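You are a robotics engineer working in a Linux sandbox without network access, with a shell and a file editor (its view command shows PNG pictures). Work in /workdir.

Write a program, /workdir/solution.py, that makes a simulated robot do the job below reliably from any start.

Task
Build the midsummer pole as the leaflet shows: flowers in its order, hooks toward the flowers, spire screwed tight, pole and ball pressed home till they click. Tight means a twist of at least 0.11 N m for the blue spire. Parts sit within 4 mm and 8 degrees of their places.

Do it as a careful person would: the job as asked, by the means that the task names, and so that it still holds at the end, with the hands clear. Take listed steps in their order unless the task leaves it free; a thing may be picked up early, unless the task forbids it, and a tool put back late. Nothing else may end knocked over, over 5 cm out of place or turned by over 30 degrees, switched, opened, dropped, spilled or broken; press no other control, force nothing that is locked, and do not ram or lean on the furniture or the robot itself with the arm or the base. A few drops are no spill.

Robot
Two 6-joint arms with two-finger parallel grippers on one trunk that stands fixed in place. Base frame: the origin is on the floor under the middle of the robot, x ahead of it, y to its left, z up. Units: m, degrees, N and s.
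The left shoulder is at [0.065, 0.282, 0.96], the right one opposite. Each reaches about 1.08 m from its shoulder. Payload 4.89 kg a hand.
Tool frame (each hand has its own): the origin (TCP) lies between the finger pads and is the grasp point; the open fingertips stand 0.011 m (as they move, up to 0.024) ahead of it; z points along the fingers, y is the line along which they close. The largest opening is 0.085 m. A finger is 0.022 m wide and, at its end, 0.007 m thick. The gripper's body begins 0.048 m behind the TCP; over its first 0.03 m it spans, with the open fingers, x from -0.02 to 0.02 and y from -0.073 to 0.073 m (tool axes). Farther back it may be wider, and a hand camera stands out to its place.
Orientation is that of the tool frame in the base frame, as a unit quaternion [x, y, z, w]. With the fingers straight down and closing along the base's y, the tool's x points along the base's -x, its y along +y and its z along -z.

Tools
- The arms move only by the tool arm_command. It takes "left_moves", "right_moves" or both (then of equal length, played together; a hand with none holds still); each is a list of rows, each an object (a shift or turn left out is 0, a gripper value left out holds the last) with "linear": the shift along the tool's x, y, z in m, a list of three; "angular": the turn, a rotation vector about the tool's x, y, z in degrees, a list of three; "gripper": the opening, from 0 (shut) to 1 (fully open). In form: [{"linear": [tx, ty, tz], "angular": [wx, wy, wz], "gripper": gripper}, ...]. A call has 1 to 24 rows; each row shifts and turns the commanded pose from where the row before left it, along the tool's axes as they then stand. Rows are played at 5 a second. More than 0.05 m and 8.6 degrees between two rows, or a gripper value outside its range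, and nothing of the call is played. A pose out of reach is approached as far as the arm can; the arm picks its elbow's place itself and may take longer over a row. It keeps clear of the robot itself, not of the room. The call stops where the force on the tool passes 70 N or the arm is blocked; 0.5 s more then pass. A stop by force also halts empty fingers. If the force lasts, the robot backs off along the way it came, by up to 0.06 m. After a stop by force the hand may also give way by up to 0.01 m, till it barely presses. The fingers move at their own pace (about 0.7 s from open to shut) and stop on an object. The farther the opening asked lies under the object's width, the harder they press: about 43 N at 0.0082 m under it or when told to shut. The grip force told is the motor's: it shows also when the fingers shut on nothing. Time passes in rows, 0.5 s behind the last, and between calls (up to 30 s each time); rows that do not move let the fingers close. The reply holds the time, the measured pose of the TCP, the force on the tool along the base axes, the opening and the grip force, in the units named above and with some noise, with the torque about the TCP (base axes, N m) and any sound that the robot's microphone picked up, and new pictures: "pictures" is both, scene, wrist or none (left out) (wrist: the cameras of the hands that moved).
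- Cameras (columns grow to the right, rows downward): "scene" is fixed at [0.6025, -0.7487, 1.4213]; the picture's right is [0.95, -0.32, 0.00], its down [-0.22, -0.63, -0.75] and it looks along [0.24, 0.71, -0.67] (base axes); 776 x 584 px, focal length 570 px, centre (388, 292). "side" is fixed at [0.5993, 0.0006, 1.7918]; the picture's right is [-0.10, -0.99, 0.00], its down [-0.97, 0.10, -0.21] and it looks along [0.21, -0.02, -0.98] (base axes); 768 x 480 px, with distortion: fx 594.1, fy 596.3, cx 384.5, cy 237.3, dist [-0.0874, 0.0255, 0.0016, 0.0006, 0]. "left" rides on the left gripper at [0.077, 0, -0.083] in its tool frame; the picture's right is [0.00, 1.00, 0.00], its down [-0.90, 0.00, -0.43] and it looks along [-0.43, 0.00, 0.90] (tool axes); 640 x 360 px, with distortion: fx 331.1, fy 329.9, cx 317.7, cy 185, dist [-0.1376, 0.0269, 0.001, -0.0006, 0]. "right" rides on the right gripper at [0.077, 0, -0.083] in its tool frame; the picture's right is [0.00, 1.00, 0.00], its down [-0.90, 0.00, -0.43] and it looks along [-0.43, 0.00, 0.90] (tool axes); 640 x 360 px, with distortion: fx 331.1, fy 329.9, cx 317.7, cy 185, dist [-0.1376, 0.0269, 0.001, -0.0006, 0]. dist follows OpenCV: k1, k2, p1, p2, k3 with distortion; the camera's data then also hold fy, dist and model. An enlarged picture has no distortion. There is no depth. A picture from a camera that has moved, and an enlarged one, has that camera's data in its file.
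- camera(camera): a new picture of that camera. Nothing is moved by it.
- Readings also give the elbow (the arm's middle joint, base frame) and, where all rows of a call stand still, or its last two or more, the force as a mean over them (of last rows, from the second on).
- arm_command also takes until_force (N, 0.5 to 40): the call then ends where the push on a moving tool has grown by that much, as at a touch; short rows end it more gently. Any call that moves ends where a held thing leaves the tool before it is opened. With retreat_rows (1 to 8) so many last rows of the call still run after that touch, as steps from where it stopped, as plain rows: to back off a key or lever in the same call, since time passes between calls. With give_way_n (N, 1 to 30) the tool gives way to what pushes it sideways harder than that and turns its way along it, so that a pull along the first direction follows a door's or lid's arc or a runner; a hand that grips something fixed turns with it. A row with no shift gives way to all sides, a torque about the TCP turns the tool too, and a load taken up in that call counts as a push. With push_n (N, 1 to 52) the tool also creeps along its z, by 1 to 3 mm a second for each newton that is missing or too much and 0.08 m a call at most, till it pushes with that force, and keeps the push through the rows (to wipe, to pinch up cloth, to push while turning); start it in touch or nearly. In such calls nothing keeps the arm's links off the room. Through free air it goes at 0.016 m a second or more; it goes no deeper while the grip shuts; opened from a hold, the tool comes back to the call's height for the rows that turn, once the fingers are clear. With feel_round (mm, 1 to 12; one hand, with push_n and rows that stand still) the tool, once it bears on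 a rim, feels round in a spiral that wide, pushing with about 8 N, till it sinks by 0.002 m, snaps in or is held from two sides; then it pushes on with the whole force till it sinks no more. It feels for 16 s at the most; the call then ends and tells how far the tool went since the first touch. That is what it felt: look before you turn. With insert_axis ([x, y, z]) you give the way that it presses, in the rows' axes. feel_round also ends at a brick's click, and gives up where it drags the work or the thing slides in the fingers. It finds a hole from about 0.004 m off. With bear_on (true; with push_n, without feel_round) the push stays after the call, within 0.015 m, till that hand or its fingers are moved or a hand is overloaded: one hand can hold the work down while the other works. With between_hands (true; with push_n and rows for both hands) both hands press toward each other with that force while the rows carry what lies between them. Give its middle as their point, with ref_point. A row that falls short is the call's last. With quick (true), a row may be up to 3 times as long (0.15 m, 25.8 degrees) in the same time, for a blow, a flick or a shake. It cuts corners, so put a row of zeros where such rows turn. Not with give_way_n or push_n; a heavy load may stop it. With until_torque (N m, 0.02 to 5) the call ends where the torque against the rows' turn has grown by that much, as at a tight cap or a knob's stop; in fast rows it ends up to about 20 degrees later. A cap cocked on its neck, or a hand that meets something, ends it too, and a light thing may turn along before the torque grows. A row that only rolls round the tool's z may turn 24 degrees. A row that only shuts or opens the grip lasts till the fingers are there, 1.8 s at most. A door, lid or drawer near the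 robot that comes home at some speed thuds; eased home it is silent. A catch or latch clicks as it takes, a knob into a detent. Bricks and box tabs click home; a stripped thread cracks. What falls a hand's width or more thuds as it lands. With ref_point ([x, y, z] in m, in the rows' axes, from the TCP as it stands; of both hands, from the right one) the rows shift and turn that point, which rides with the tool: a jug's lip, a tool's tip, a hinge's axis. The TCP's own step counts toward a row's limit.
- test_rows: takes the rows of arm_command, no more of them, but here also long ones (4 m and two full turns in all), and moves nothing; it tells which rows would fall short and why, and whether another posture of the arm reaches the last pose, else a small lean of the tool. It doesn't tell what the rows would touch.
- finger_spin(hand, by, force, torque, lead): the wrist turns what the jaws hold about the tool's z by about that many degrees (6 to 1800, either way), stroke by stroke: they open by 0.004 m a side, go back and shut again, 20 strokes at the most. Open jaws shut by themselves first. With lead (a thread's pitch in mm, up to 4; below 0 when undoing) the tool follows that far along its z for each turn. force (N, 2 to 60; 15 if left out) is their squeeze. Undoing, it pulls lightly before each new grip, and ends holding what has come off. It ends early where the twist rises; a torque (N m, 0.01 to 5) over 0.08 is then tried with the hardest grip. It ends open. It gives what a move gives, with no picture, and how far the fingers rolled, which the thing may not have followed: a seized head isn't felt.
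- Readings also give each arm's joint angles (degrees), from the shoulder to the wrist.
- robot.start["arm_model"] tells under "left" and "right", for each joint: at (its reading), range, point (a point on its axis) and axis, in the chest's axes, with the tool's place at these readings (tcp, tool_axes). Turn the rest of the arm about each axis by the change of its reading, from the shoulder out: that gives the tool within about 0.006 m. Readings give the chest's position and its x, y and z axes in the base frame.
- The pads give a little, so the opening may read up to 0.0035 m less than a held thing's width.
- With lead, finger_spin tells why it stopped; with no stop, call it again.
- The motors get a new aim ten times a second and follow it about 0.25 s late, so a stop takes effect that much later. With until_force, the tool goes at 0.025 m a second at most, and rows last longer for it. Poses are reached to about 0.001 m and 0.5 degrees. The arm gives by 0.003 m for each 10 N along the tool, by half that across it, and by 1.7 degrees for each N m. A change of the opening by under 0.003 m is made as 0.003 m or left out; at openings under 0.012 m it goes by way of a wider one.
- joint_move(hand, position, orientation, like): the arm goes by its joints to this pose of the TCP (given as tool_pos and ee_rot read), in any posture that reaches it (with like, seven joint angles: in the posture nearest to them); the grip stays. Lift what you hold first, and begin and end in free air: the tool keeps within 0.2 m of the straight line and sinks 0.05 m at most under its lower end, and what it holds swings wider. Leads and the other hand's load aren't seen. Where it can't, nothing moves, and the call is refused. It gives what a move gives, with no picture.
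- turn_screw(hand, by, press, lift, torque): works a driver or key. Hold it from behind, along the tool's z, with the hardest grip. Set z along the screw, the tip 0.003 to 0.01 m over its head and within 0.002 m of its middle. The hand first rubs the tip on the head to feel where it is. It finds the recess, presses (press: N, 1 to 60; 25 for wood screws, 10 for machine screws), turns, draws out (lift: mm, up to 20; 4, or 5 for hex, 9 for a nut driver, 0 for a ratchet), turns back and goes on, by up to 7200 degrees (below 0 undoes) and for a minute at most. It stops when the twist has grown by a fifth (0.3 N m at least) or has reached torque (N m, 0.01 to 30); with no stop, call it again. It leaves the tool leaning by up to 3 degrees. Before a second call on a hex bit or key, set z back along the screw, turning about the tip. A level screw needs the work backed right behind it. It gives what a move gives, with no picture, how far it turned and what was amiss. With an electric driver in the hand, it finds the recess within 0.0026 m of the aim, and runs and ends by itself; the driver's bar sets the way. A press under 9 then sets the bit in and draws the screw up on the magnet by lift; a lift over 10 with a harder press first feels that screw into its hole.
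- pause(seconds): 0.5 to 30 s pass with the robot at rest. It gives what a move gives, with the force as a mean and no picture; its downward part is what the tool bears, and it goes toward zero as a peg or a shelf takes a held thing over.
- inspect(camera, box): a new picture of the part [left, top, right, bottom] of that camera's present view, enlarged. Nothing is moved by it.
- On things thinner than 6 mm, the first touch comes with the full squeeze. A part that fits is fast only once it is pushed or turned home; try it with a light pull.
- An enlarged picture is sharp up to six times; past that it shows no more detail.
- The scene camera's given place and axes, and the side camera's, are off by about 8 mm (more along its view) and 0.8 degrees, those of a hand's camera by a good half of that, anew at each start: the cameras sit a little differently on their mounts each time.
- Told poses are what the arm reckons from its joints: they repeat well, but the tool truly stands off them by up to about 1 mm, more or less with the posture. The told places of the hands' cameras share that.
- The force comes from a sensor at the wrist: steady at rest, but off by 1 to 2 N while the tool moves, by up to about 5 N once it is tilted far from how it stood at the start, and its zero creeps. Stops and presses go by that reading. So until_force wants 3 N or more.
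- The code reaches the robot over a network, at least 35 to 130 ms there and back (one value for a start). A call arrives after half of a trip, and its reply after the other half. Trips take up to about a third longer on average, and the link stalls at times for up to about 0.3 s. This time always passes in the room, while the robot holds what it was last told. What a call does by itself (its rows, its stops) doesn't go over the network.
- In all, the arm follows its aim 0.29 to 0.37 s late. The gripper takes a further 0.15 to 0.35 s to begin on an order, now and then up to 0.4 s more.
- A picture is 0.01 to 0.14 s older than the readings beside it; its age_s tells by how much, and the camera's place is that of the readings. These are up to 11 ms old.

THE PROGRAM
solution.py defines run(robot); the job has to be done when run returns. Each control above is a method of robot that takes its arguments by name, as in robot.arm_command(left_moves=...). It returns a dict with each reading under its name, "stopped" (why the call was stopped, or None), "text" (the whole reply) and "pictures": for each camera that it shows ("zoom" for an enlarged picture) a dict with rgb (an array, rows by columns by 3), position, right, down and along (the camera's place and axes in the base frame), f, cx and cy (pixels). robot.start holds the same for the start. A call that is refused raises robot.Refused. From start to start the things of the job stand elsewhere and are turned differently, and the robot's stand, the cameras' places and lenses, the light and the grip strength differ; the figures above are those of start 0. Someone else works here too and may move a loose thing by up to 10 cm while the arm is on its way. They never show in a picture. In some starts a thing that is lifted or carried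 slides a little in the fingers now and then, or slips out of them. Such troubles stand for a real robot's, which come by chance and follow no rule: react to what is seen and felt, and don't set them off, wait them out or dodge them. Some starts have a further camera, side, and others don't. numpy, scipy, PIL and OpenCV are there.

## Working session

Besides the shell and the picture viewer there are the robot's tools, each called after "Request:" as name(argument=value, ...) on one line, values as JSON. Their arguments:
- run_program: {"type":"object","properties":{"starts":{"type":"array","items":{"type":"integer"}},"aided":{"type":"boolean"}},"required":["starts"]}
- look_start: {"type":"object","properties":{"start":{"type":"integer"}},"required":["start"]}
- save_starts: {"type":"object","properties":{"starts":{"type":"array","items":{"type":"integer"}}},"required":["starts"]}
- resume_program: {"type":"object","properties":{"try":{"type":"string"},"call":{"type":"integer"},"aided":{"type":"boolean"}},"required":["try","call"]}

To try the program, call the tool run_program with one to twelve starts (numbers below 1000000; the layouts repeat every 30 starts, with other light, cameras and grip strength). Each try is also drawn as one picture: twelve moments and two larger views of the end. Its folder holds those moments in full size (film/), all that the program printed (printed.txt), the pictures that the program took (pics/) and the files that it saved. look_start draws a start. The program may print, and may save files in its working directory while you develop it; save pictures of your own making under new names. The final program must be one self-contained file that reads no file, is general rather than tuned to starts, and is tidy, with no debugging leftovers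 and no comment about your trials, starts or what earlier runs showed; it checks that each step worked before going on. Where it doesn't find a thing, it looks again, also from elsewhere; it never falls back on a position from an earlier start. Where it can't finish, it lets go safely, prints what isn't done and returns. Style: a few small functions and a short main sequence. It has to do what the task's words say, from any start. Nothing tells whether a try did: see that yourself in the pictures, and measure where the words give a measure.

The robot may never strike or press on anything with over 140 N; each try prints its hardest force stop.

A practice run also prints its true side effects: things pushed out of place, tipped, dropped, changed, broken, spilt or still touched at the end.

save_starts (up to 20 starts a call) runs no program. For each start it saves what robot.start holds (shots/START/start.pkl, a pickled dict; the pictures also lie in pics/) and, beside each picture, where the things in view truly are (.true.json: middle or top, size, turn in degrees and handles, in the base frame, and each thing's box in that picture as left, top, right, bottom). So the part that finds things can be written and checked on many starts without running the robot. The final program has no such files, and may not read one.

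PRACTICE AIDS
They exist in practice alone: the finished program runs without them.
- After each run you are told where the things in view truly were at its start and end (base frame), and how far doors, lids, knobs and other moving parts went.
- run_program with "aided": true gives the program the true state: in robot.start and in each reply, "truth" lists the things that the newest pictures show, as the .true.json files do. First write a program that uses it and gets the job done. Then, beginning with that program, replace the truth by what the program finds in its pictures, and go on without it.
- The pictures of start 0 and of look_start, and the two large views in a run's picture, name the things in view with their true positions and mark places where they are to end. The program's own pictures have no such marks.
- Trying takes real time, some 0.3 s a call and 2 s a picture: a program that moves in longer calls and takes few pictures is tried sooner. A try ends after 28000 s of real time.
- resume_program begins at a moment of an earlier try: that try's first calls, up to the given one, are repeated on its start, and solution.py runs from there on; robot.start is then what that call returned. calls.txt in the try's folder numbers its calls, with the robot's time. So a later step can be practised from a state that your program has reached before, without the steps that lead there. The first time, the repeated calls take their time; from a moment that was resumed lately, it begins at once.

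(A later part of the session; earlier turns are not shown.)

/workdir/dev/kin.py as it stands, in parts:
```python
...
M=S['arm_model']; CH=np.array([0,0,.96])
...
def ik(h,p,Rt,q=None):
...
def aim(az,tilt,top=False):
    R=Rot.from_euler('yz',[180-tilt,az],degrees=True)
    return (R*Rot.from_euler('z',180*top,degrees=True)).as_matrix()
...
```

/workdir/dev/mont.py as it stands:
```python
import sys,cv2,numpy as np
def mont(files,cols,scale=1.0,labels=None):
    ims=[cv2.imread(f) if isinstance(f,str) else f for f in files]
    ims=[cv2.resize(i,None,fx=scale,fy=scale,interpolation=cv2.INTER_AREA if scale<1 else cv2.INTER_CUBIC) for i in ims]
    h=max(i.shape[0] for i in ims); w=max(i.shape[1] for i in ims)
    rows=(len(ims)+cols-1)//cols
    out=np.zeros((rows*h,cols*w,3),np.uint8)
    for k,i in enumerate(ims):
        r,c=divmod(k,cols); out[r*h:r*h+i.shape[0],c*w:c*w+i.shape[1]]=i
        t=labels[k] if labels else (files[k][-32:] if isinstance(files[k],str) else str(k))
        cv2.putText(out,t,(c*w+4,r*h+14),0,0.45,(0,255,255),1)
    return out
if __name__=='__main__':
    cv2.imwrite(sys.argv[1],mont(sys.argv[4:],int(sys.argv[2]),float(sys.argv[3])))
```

```bash
cd /workdir; ls; ls runs; cat solution.py; cat dev/show.sh
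```

```text
dev
pics
runs
shots
solution.py
start0
002_start0
003_start0
004_start0
005_start0
005_start13
005_start7
006_start0
007_start0
008_start0
009_start0
010_start0
011_start0
012_start0
import numpy as np, pickle, os, time
from scipy.spatial.transform import Rotation as Rot
np.set_printoptions(precision=2,suppress=True,linewidth=200)
def aim(az,tilt,top=False):
    R=Rot.from_euler('yz',[180-tilt,az],degrees=True)
    return (R*Rot.from_euler('z',180*top,degrees=True)).as_matrix()
def rz(a): return Rot.from_euler('z',a,degrees=True).as_matrix()
V=lambda *a: np.array(a,float); UP=V(0,0,1)
CAM=np.array([.077,0,-.083]); ALONG=np.array([-.43,0,.903])
OUT=open('out.txt','w')
def P(*a): print(*a,file=OUT,flush=True)
class X:
    def __init__(s,robot):
        s.r=robot; s.last=dict(robot.start); s.log=[]
    def pose(s,h): return np.array(s.last[h+'_tool_pos']),Rot.from_quat(s.last[h+'_ee_rot']).as_matrix()
    def upd(s,r):
        s.last.update({k:v for k,v in r.items()}); return r
    def rep(s,h,tag,r):
        std=('time','left_','right_','chest')
        ex=[l.split('; the commanded')[0] for l in r['text'].split('\n') if not l.startswith(std) and 'joints allow' not in l]
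        P(f"{tag} t={r['time']} p={np.array(r[h+'_tool_pos'])*1000} F={r[h+'_ft_force']} T={r[h+'_ft_torque']} o={r[h+'_opening']} g={r[h+'_gripper_force']} el={r[h+'_joint angles'][3]} j7={r[h+'_joint angles'][6]}",*ex)
    def call(s,h,rows,tag='',**kw):
        r=s.upd(s.r.arm_command(**{h+'_moves':rows},**kw))
        if tag or r['stopped']: s.rep(h,tag,r)
        return r
    def move(s,h,p,R=None,step=.03,grip=None,tag='',**kw):
        p0,R0=s.pose(h); R=R0 if R is None else R
        rv=Rot.from_matrix(R0.T@R).as_rotvec(); d=np.array(p)-p0
        n=int(max(2,np.ceil(np.linalg.norm(d)/step),np.ceil(np.degrees(np.linalg.norm(rv))/5.3)))
        u=(1-np.cos(np.linspace(0,np.pi,n+1)))/2
        rows=[]
        for i in range(n):
            Ri=R0@Rot.from_rotvec(rv*u[i]).as_matrix(); du=u[i+1]-u[i]
            rows.append({'linear':(Ri.T@d*du).tolist(),'angular':np.degrees(rv*du).tolist()})
            if grip is not None: rows[-1]['gripper']=grip/.085
        rows.append({})
        for k in range(0,len(rows),24):
            r=s.call(h,rows[k:k+24],**kw)
        p1,R1=s.pose(h)
        if tag or np.linalg.norm(p1-p)>.003: s.rep(h,f'{tag} err {(p1-p)*1000} {np.degrees(Rot.from_matrix(R.T@R1).magnitude()):.2f}',r)
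        return r
    def line(s,h,d,n,tag='line',still=0,**kw):
        R=s.pose(h)[1]
        return s.call(h,[{'linear':(R.T@np.array(d)/n).tolist()}]*n+[{}]*still,tag,**kw)
    def grip(s,h,w,tag='grip'): return s.call(h,[{'gripper':w/.085},{},{}],tag)
    def wait(s,h,t=.5,tag='wait'):
        r=s.upd(s.r.pause(seconds=t)); s.rep(h,tag,r); return r
    def look(s,h,pt,dist,az,tilt,top=False):
        R=aim(az,tilt,top); p=np.array(pt)-R@(ALONG*dist+CAM)
        return s.move(h,p,R)
    def shot(s,h,tag,box=None):
        r=s.r.inspect(camera=h,box=box) if box else s.r.camera(camera=h)
        pic=list(r['pictures'].values())[0]
        s.log.append(dict(tag=tag,hand=h,pic=pic,pose=s.pose(h) if h in('left','right') else None,truth=r.get('truth'),box=box)); s.save()
        return r
    def zoom(s,c,pt,size,tag=''):
        if c in('left','right'):
            p,R=s.pose(c); q=R.T@(np.array(pt)-p)-CAM; q=V(q[1],-.903*q[0]-.43*q[2],q@ALONG); f,cx,cy,a=331,318,185,360/640
        else:
            D={'scene':([0.6025,-0.7487,1.4213],[[0.9461,-0.3239,0],[-0.2154,-0.6293,-0.7467],[0.2419,0.7065,-0.6651]],570,388,292,584/776),'side':([0.5993,0.0006,1.7918],[[-0.1007,-0.9949,0],[-0.9734,0.0986,-0.207],[0.2059,-0.0209,-0.9783]],594,384,237,480/768)}[c]
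            q=np.array(D[1])@(np.array(pt)-D[0]); f,cx,cy,a=D[2:]
        u,v=cx+f*q[0]/q[2],cy+f*q[1]/q[2]; w=f*size/q[2]/2
        W=2*round(cx/8)*8 if c in('scene','side') else 640; H=int(W*a); w=min(w,W/2-1); u=np.clip(u,w,W-w); v=np.clip(v,w*a,H-w*a)
        return s.shot(c,tag,[int(u-w),int(v-w*a),int(u+w),int(v+w*a)])
    def save(s,name='log.pkl'): pickle.dump(s.log,open(name,'wb'))
# start 0 constants
POLE={'left':V(.9189,-.0495,.764),'right':V(.9187,-.0513,.764)}
def foot(h,x,y,z=0): return POLE[h]+rz(4)@V(x,y,z)
def run(robot):
    x=X(robot); h='right'
    axis=foot(h,0,0,.22)+V(-.0002,-.0002,0)
    def turn(deg,n,dz,tag,**kw):
        p,R=x.pose(h); ref=R.T@(axis-p); ax=R.T@UP
        return x.call(h,[{'angular':(ax*deg/n).tolist(),'linear':(ax*dz/n).tolist()}]*n+[{}]*3,tag,ref_point=ref.tolist(),**kw)
    x.move('left',[.8,.25,1.05],aim(-70,55)); x.look('left',axis,.33,-85,64)
    for k in range(10):
        x.zoom('left',axis,.06)
        turn(-45,6,-.0002,f'turn{k}a'); r=turn(-45,6,-.0002,f'turn{k}b')
        x.grip(h,.038); turn(90,4,0,'',quick=True); x.grip(h,.01,'')
        if 'crack' in r['text']: break
#!/bin/bash
d=${D:-$(ls -dt /workdir/runs/* | head -1)}; echo $d; cut -c1-330 $d/out.txt; cd $d/pics; python3 /workdir/dev/mont.py /workdir/dev/m1.png ${1:-3} ${2:-0.75} $(ls -tr *zoom.png | sort -V)
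```

Request:
resume_program(try="012_start0", call=109)

```text
start 0: the program ran to its end; ended at 318 s after 62 calls; force stops 0; side effects: none; picture: runs/013_start0/film.png
truly, at the start (base frame, m): pole foot middle [0.899, -0.052, 0.752], turned -86.0 degrees; long crossbar middle [0.721, -0.335, 0.747], turned -91.0 degrees; large wreath middle [0.704, 0.333, 0.771], turned -87.0 degrees; large wreath middle [0.708, 0.261, 0.771], turned -87.0 degrees; short crossbar middle [0.827, -0.269, 0.747], turned -92.0 degrees; small wreath middle [0.711, 0.189, 0.766], turned -87.0 degrees; small wreath middle [0.715, 0.117, 0.766], turned -87.0 degrees; pole sleeve middle [0.826, -0.376, 0.763], turned -108.0 degrees; white flower middle [0.82, 0.182, 0.775], turned -100.0 degrees; blue flower middle [0.892, 0.257, 0.775], turned -100.0 degrees; yellow flower middle [0.849, 0.353, 0.775], turned -100.0 degrees; pink flower middle [0.882, 0.2, 0.775], turned -100.0 degrees; red flower middle [0.83, 0.239, 0.775], turned -100.0 degrees; purple flower middle [0.84, 0.296, 0.775], turned -100.0 degrees; orange flower middle [0.902, 0.315, 0.775], turned -100.0 degrees; little birch middle [0.927, -0.262, 0.796], turned -86.0 degrees
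truly, at the end (base frame, m): pole foot middle [0.9, -0.06, 0.752], turned -95.0 degrees; long crossbar middle [0.905, -0.061, 0.915], turned -95.0 degrees; large wreath middle [0.704, 0.333, 0.771], turned -87.0 degrees; large wreath middle [0.708, 0.261, 0.771], turned -87.0 degrees; short crossbar middle [0.905, -0.061, 0.975], turned -95.0 degrees; small wreath middle [0.711, 0.189, 0.766], turned -87.0 degrees; small wreath middle [0.715, 0.117, 0.766], turned -87.0 degrees; pole sleeve middle [0.919, -0.062, 0.945], turned -97.0 degrees; white flower middle [0.82, 0.182, 0.775], turned -100.0 degrees; blue flower middle [0.892, 0.257, 0.775], turned -100.0 degrees; yellow flower middle [0.849, 0.353, 0.775], turned -100.0 degrees; pink flower middle [0.882, 0.2, 0.775], turned -100.0 degrees; red flower middle [0.83, 0.239, 0.775], turned -100.0 degrees; purple flower middle [0.84, 0.296, 0.775], turned -100.0 degrees; orange flower middle [0.902, 0.315, 0.775], turned -100.0 degrees; little birch middle [0.931, -0.17, 0.796], turned -95.0 degrees
```

```bash
cd /workdir; dev/show.sh 4 0.6
```

```text
/workdir/runs/013_start0
turn0a t=206.8 p=[ 917.6  -52.3 1011.2] F=[1.2, 1.0, 0.1] T=[0.57, 0.18, 0.11] o=0.0273 g=42.9 el=52.5 j7=-4.9
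turn0b t=209.2 p=[ 917.9  -52.2 1011.2] F=[2.3, 0.9, 0.3] T=[0.54, -0.07, 0.1] o=0.0273 g=42.7 el=36.1 j7=40.9
grip t=210.8 p=[ 916.9  -52.  1011. ] F=[0.1, -1.2, 0.7] T=[0.18, 0.1, 0.08] o=0.0381 g=0.0 el=36.2 j7=40.3
turn1a t=217.1 p=[ 918.2  -53.4 1011.3] F=[2.3, 0.2, 1.2] T=[0.26, 0.01, 0.07] o=0.0273 g=42.8 el=53.1 j7=-4.9
turn1b t=219.6 p=[ 916.9  -54.1 1010.8] F=[2.5, -3.8, 1.3] T=[0.39, 0.17, 0.04] o=0.0273 g=42.6 el=37.2 j7=40.3
grip t=221.3 p=[ 916.1  -52.9 1010.7] F=[0.4, -0.9, 1.0] T=[0.15, 0.15, 0.05] o=0.0375 g=0.1 el=37.2 j7=40.4
turn2a t=228.1 p=[ 918.5  -54.1 1011.1] F=[2.0, -2.3, 1.7] T=[0.13, 0.08, 0.08] o=0.0273 g=42.6 el=53.0 j7=-4.9
turn2b t=230.6 p=[ 917.   -54.3 1011.5] F=[3.1, -5.2, 3.0] T=[0.32, 0.17, 0.09] o=0.0273 g=42.9 el=37.2 j7=40.4
grip t=233.2 p=[ 917.2  -55.2 1010.7] F=[0.5, -1.5, 1.5] T=[0.24, 0.21, 0.09] o=0.0375 g=0.2 el=37.4 j7=40.4
turn3a t=240.4 p=[ 921.7  -52.9 1010.6] F=[1.2, -1.7, 0.7] T=[0.06, 0.08, 0.02] o=0.0273 g=42.7 el=51.9 j7=-5.0
turn3b t=242.9 p=[ 919.5  -54.9 1011.8] F=[1.6, -3.4, 1.0] T=[0.34, 0.07, 0.09] o=0.0273 g=42.8 el=36.5 j7=40.3
grip t=245.5 p=[ 919.5  -54.  1010.8] F=[-0.3, -1.3, 1.3] T=[0.21, 0.09, 0.1] o=0.0384 g=0.1 el=36.2 j7=40.4
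turn4a t=252.1 p=[ 920.6  -53.1 1010.8] F=[-1.6, -2.5, 0.8] T=[0.11, 0.06, 0.07] o=0.0273 g=42.7 el=52.1 j7=-5.0
turn4b t=254.6 p=[ 920.1  -55.3 1010.7] F=[1.7, -4.2, 1.1] T=[0.19, 0.13, 0.1] o=0.0273 g=42.9 el=36.4 j7=40.2
grip t=256.1 p=[ 918.6  -53.7 1010.6] F=[0.1, -1.5, 1.0] T=[0.21, 0.11, 0.09] o=0.0384 g=0.1 el=36.7 j7=40.4
turn5a t=262.4 p=[ 921.4  -53.3 1011. ] F=[1.4, 1.1, 0.7] T=[0.12, 0.01, 0.05] o=0.0273 g=43.4 el=52.1 j7=-4.6
turn5b t=264.9 p=[ 919.4  -55.6 1011.5] F=[2.8, -2.8, 2.7] T=[0.45, 0.09, 0.12] o=0.0273 g=42.3 el=37.0 j7=40.7
grip t=266.6 p=[ 918.2  -54.9 1011. ] F=[0.4, -1.7, 0.8] T=[0.25, 0.15, 0.11] o=0.0384 g=0.0 el=36.8 j7=40.6
turn6a t=273.2 p=[ 921.6  -53.6 1011.6] F=[2.2, -0.8, 2.7] T=[0.39, 0.14, 0.1] o=0.0276 g=42.7 el=52.4 j7=-4.9
turn6b t=275.6 p=[ 919.4  -55.4 1012.2] F=[3.5, -2.0, 4.1] T=[0.47, 0.09, 0.11] o=0.0276 g=42.2 el=37.7 j7=40.2
grip t=278.4 p=[ 919.7  -55.5 1012.1] F=[0.3, -1.7, 1.2] T=[0.25, 0.17, 0.11] o=0.0384 g=0.3 el=37.7 j7=40.2
turn7a t=284.9 p=[ 921.8  -52.8 1011.4] F=[2.2, -1.7, 1.6] T=[0.16, 0.14, 0.09] o=0.0273 g=42.8 el=52.6 j7=-4.8
turn7b t=287.4 p=[ 920.1  -56.1 1011.5] F=[2.9, -4.5, 2.3] T=[0.28, 0.14, 0.04] o=0.0273 g=43.3 el=37.2 j7=40.3
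grip t=289.6 p=[ 920.2  -56.3 1011.6] F=[0.2, -1.5, 0.8] T=[0.22, 0.12, 0.1] o=0.0384 g=0.0 el=37.3 j7=40.3
turn8a t=296.2 p=[ 925.2  -52.6 1011.5] F=[2.0, -2.1, 1.5] T=[0.06, 0.0, 0.05] o=0.0264 g=42.8 el=51.0 j7=-4.9
turn8b t=298.7 p=[ 922.   -58.1 1012.8] F=[2.7, -5.8, 3.2] T=[0.21, 0.09, 0.12] o=0.0264 g=43.0 el=36.8 j7=39.9
grip t=301.2 p=[ 922.5  -58.6 1012.3] F=[-0.2, -1.5, 1.0] T=[0.23, 0.08, 0.1] o=0.0375 g=0.0 el=36.6 j7=39.8
turn9a t=309.4 p=[ 930.4  -51.6 1013.4] F=[2.3, 1.0, 2.6] T=[0.12, 0.13, 0.03] o=0.0084 g=2.1 el=48.5 j7=-4.8 stopped in row 9 (right hand): the held thing left the tool
turn9b t=311.9 p=[ 927.   -63.4 1016.6] F=[3.3, -8.1, 7.6] T=[0.25, 0.32, 0.22] o=0.0109 g=2.0 el=34.7 j7=39.8
grip t=314.6 p=[ 927.7  -64.6 1016.2] F=[-0.2, -0.7, 1.2] T=[0.14, 0.1, 0.05] o=0.0384 g=0.0 el=34.6 j7=39.7
```

View /workdir/dev/m1.png

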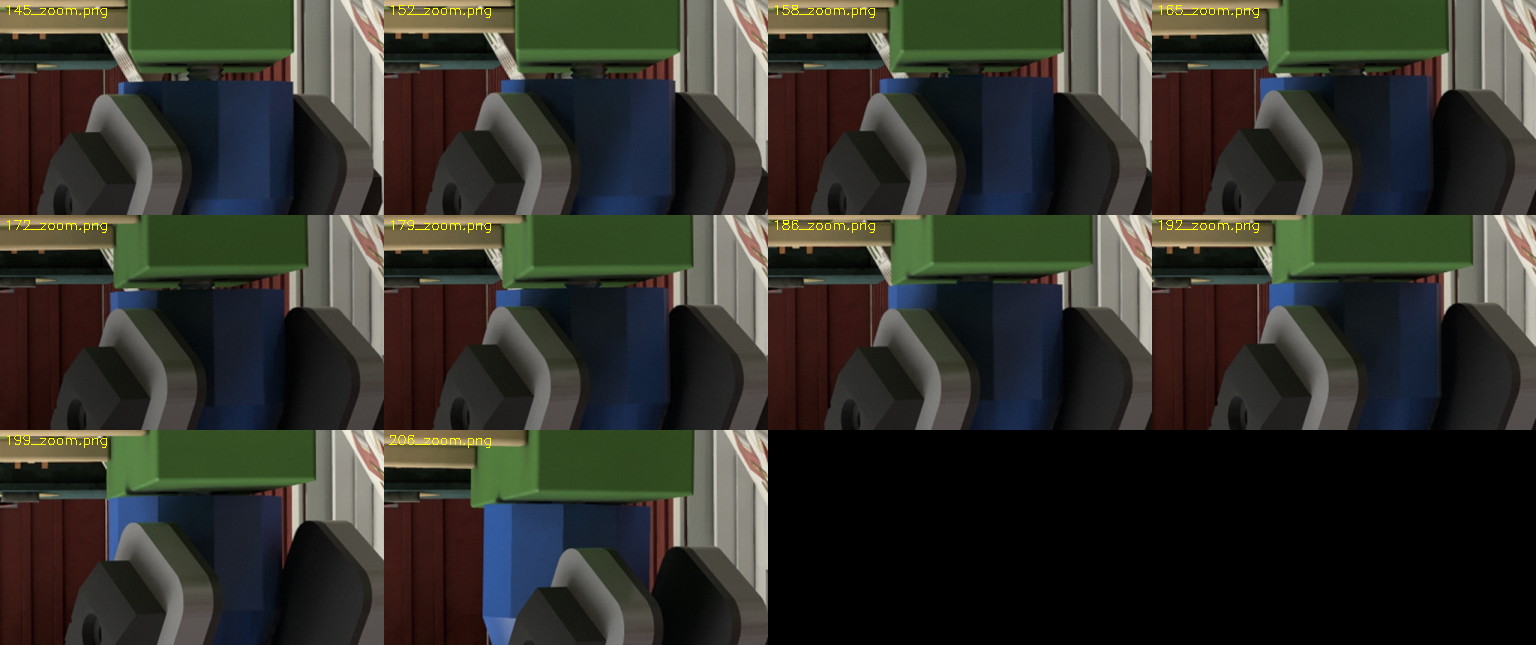

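```bash
cd /workdir
ls shots/3 shots/3/pics; python3 dev/mont.py dev/m1.png 3 0.85 shots/1/pics/*scene.png shots/2/pics/*scene.png shots/3/pics/*scene.png shots/4/pics/*scene.png shots/5/pics/*scene.png shots/6/pics/*scene.png
```

```text
shots/3:
pics
start.pkl

shots/3/pics:
000_left.json
000_left.png
000_left.true.json
000_right.json
000_right.png
000_right.true.json
000_scene.json
000_scene.png
000_scene.true.json
000_side.json
000_side.png
000_side.true.json
```

View /workdir/dev/m1.png

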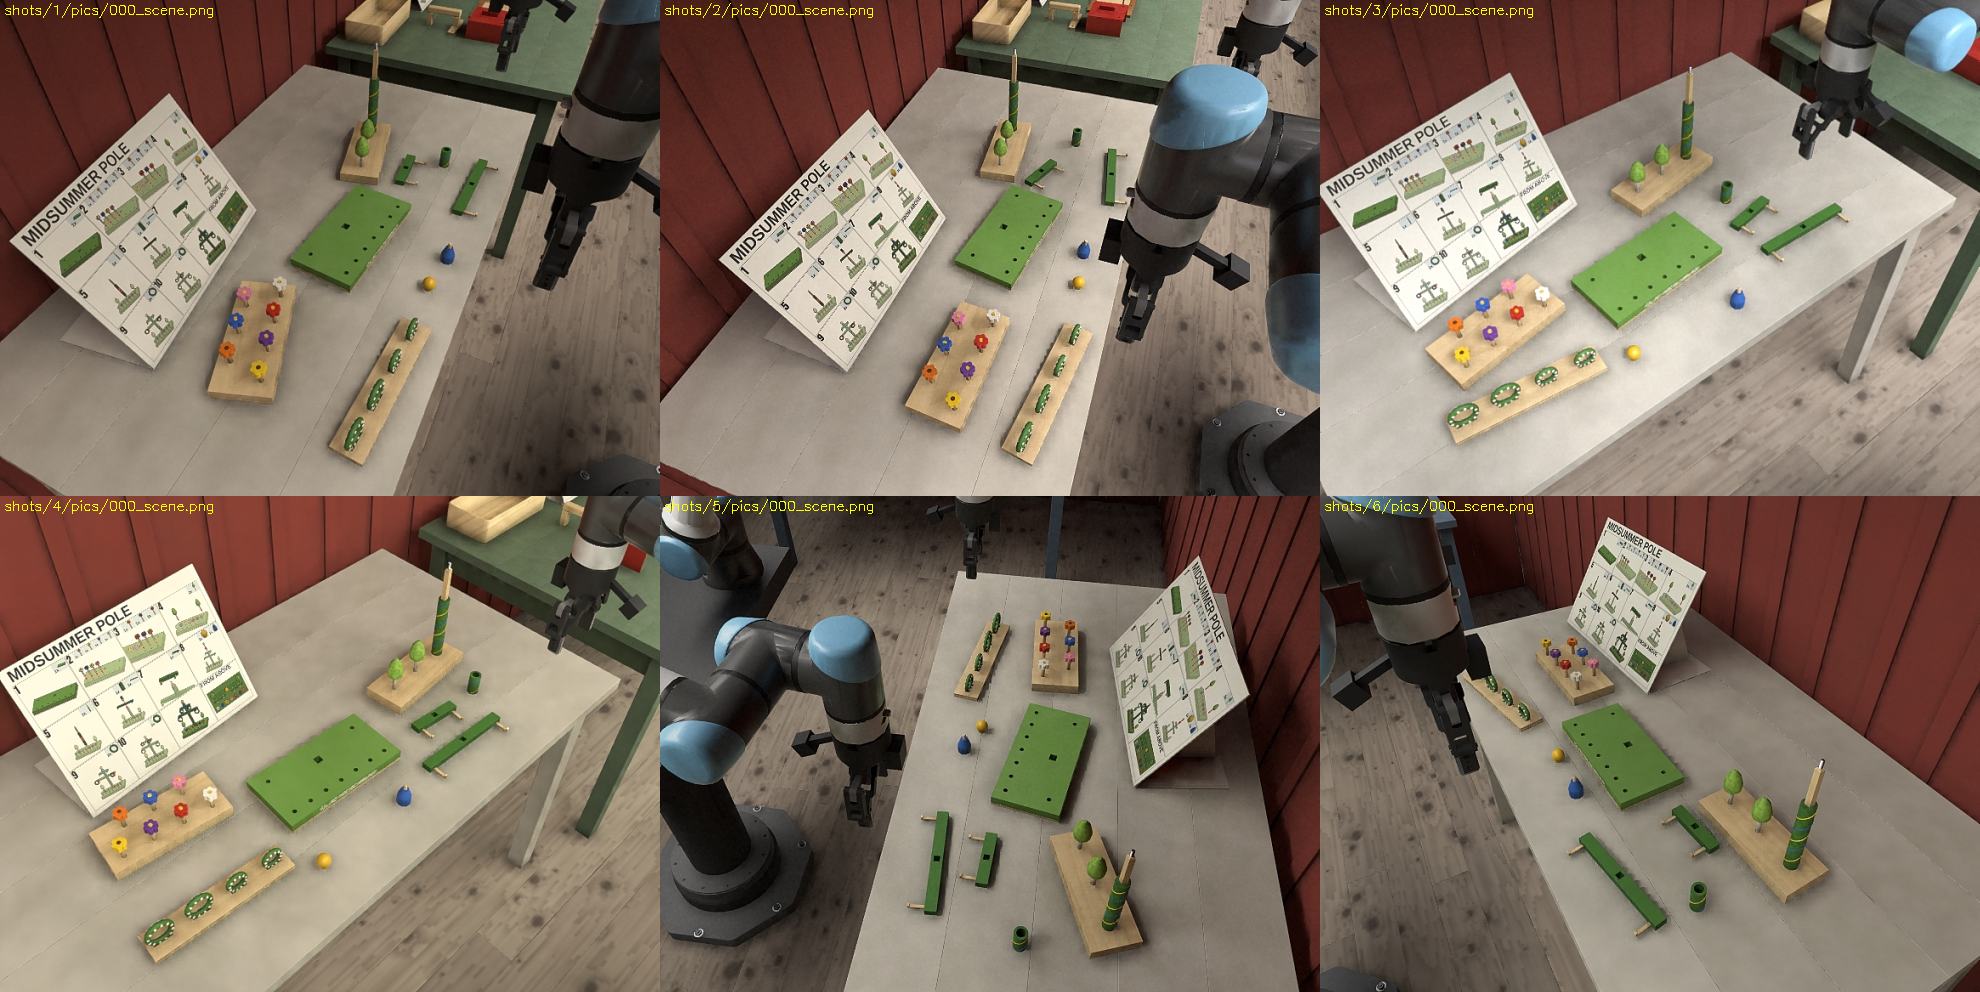

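```bash
cd /workdir; cat dev/kin.py; cat dev/cal0.py | head -120; grep -h -o "the commanded[^\n]*" -r runs/0*/calls.txt | sort | uniq -c | head; head -30 runs/013_start0/calls.txt | cut -c1-200
```

```text
import numpy as np,pickle
from scipy.spatial.transform import Rotation as Rot
S=pickle.load(open('/workdir/shots/0/start.pkl','rb'))
M=S['arm_model']; CH=np.array([0,0,.96])
IDX=[0,1,3,4,5,6]
def fk(h,q):
    m=M[h]; R=np.eye(3); t=np.zeros(3); pts=[];axs=[]
    for k,i in enumerate(IDX):
        a=np.array(m['axis'][i]);a/=np.linalg.norm(a); p=np.array(m['point'][i])
        pts.append(R@p+t+CH);axs.append(R@a)
        r=Rot.from_rotvec(a*np.radians(q[k]-m['at'][i])).as_matrix()
        t=R@(p-r@p)+t; R=R@r
    return R@np.array(m['tcp'])+t+CH, R@np.array(m['tool_axes']).T, np.array(pts),np.array(axs)
def ik(h,p,Rt,q=None):
    q=np.array([M[h]['at'][i] for i in IDX]) if q is None else np.array(q,float)
    p0,R0,_,_=fk(h,q); rv=Rot.from_matrix(Rt@R0.T).as_rotvec()
    for s in list(np.linspace(0,1,15))+[1]*15:
        pp=p0+(np.array(p)-p0)*s; RR=Rot.from_rotvec(rv*s).as_matrix()@R0
        for _ in range(2):
            c,R,pts,axs=fk(h,q)
            e=np.r_[pp-c,Rot.from_matrix(RR@R.T).as_rotvec()*.3]
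            J=np.vstack([np.cross(axs,c-pts).T,axs.T*.3])
            q=q+np.degrees(np.linalg.solve(J.T@J+1e-5*np.eye(6),J.T@e)).clip(-10,10)
            q[2]=max(q[2],2)
    return q,np.linalg.norm(e)
def aim(az,tilt,top=False):
    R=Rot.from_euler('yz',[180-tilt,az],degrees=True)
    return (R*Rot.from_euler('z',180*top,degrees=True)).as_matrix()
if __name__=='__main__':
    np.set_printoptions(precision=3,suppress=True)
    print(aim(0,30))
    for name,h,p,cases in [
      ('far flower','left',[.87,-.17,.815],[(-90,30,0),(-70,30,0),(-60,30,0),(-70,35,0),(-90,45,1),(-70,45,1)]),
      ('near flower','left',[.86,.07,.815],[(-90,30,0),(-70,30,0),(0,0,0)]),
      ('rack flower','left',[.95,.17,.815],[(-90,30,0),(-70,30,0),(0,30,0),(-90,45,1)]),
      ('birch hole','right',[.97,.07,.82],[(30,30,0),(30,35,0),(60,45,1),(90,45,1)]),
      ('birch rack','right',[1.06,-.16,.82],[(15,30,0),(15,35,0),(45,45,1),(60,45,1)]),
      ('bar on','right',[.92,-.07,1.02],[(90,30,0),(90,45,1),(105,45,1),(105,55,1),(75,45,1),(105,60,1)]),
      ('spire','right',[.92,-.04,1.02],[(25,0,0),(25,20,0),(25,30,0),(-20,30,0),(70,30,0),(-20,35,0),(70,35,0),(-35,45,0),(85,45,0)]),
      ('wreath','left',[.88,-.15,.93],[(0,30,0),(15,30,0),(-12,30,0),(0,45,0),(15,45,0),(15,45,1),(-12,45,1)]),
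      ]:
        for az,t,top in cases:
            q,e=ik(h,p,aim(az,t,top)); print(name,az,t,top,q.round(0),round(e,4))
import numpy as np,pickle,cv2,sys
from scipy.spatial.transform import Rotation as Rot
from scipy.optimize import least_squares
np.set_printoptions(precision=4,suppress=True,linewidth=200)
def holes(pic):
    im=pic['rgb'].astype(np.float32); r,g,b=cv2.split(cv2.GaussianBlur(im,(0,0),.7))
    green=((g>r*1.15)&(g>b*1.3)).astype(np.uint8)
    bg=cv2.medianBlur(g.astype(np.uint8),61).astype(np.float32)+1
    top=(green>0)&(g/bg>.85)
    n,lab,st,_=cv2.connectedComponentsWithStats(top.astype(np.uint8),connectivity=4)
    k=1+np.argmax(st[1:,4]); face=(lab==k).astype(np.uint8)
    cs,hi=cv2.findContours(face,cv2.RETR_CCOMP,cv2.CHAIN_APPROX_NONE)
    out=[]
    for c,h in zip(cs,hi[0]):
        if h[3]<0 or cv2.contourArea(c)<20: continue
        m=np.zeros(face.shape,np.uint8); cv2.drawContours(m,[c],0,1,-1)
        m2=cv2.dilate(m,np.ones((3,3)))
        d=1-g/bg; inner=cv2.erode(m,np.ones((5,5)))
        loc=cv2.dilate(d*m,np.ones((5,5)))
        w=np.clip((d/np.maximum(loc,.1)-.3)/.4,0,1)*m2; w[inner>0]=1
        yy,xx=np.mgrid[:face.shape[0],:face.shape[1]]
        out.append(((w*xx).sum()/w.sum(),(w*yy).sum()/w.sum(),w.sum()))
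    return np.array(out)
def camR(pic): return np.array([pic['right'],pic['down'],pic['along']]).T
def rays(pic,uv):
    K=np.array([[pic['f'],0,pic['cx']],[0,pic.get('fy',pic['f']),pic['cy']],[0,0,1.]])
    n=cv2.undistortPoints(np.array(uv,float).reshape(-1,1,2),K,np.array(pic.get('dist',[0]*5),float)).reshape(-1,2)
    return np.c_[n,np.ones(len(n))]
if __name__=='__main__':
    L=pickle.load(open(sys.argv[1],'rb'))
    c=np.array([.899,-.052,.764]); a=np.radians(4); Rf=Rot.from_euler('z',a).as_matrix()
    H0=np.array([[-.046,.036*(3-i),0] for i in range(7)]+[[.04,.105,0],[.04,-.105,0],[.014,0,0]])
    for hand in ('left','right'):
      for tag in ('foot','footz'):
        obs=[]
        for e in L:
            if e['hand']==hand and e['tag']==tag:
                p=e['pic']; h=holes(p); d=rays(p,h[:,:2]); D=d@camR(p).T
                P=p['position']+D*((.764-p['position'][2])/D[:,2])[:,None]
                loc=(P-c)@Rf
                for l,dd in zip(loc,d):
                    k=np.argmin(np.linalg.norm(H0-l,axis=1))
                    if np.linalg.norm(H0[k]-l)<.018: obs.append((p,k,dd[:2]))
        def res(x):
            H=np.c_[x[7:].reshape(-1,2),np.full(10,x[6])]; o=[]
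            for p,k,d in obs:
                R=camR(p); q=(H[k]-p['position']-R@x[:3])@(R@Rot.from_rotvec(x[3:6]).as_matrix())
                o.append((q[:2]/q[2]-d)*q[2]*1000)
            return np.ravel(o)
        s=least_squares(res,np.r_[np.zeros(6),.764,(H0@Rf.T+c)[:,:2].ravel()],x_scale=.001,loss='soft_l1',f_scale=.3)
        print(hand,tag,len(obs),'t mm',s.x[:3]*1000,'rot',np.degrees(s.x[3:6]),'z',s.x[6],'rms',s.fun.std())
        H=s.x[7:].reshape(-1,2); u=H[0]-H[6]; u/=np.linalg.norm(u); print(H[9],np.degrees(np.arctan2(u[1],u[0])),((H-H[9])@np.array([[u[1],-u[0]],u]).T*1000).round(1).tolist())
    print({k:v for k,v in L[3]['pic'].items() if k!='rgb'}); print({k:v for k,v in L[2]['pic'].items() if k!='rgb'})
1 2.9 s arm_command
2 5.6 s arm_command
3 9.5 s arm_command
4 11.2 s arm_command
5 12.9 s arm_command
6 14.4 s arm_command
7 16.1 s arm_command
8 17.4 s arm_command
9 17.5 s inspect
10 17.5 s inspect
11 20.9 s arm_command
12 22.6 s arm_command
13 24.3 s arm_command
14 27.2 s arm_command
15 28.7 s arm_command
16 30.8 s arm_command
17 31.9 s pause
18 33.4 s arm_command
19 34.4 s pause
20 35.9 s arm_command
21 39.4 s arm_command
22 40.9 s arm_command
23 42.4 s arm_command
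24 42.4 s inspect
25 45.5 s arm_command
26 45.6 s inspect
27 47.4 s arm_command
28 49.6 s arm_command
29 52.5 s arm_command
30 55.9 s arm_command
```

```bash
cd /workdir; cat > dev/reach.py <<'E'
import sys; sys.path.insert(0,'dev')
from kin import *
import json,glob
np.set_printoptions(precision=3,suppress=True,linewidth=200)
for h in M:
    print(h,{k:np.round(v,4).tolist() for k,v in M[h].items()})
def stretch(h,p,R):
    z=R[:,2]; W=p-.242*z; s=1 if h=='left' else -1
    w=W-np.array([.06,.42*s,.96]); r=np.hypot(*w[:2]); 
    ang=np.arctan2(w[1],w[0])+s*np.arcsin(.133/r)
    u=np.array([np.cos(ang),np.sin(ang),0]); n=np.array([-u[1],u[0],0])
    a=np.cross(z,n); a/=np.linalg.norm(a)
    return np.hypot(w@u-.1*a@u,w[2]-.1*a[2]),a
if __name__=='__main__':
  for h,p,R in [('right',np.array([.9,-.07,1.0]),aim(90,45,1)),('left',np.array([.85,-.15,.93]),aim(0,45,0)),('right',np.array([.9,-.07,1.0]),aim(20,35,0))]:
    q,e=ik(h,p,R); print(q,e,stretch(h,p,R),np.sqrt(.425**2+.392**2+2*.425*.392*np.cos(np.radians(q[2]))))
  for s in range(20):
    T=json.load(open(f'shots/{s}/pics/000_scene.true.json'))
    T=T if isinstance(T,list) else T.get('things',T)
    if s==0: print(T[0] if isinstance(T,list) else list(T.items())[0])
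E
python3 dev/reach.py
```

```text
Traceback (most recent call last):
  File "/workdir/dev/reach.py", line 6, in <module>
    print(h,{k:np.round(v,4).tolist() for k,v in M[h].items()})
               ~~~~~~~~^^^^^
numpy._core._exceptions._UFuncOutputCastingError: Cannot cast ufunc 'multiply' output from dtype('float64') to dtype('bool') with casting rule 'same_kind'
```

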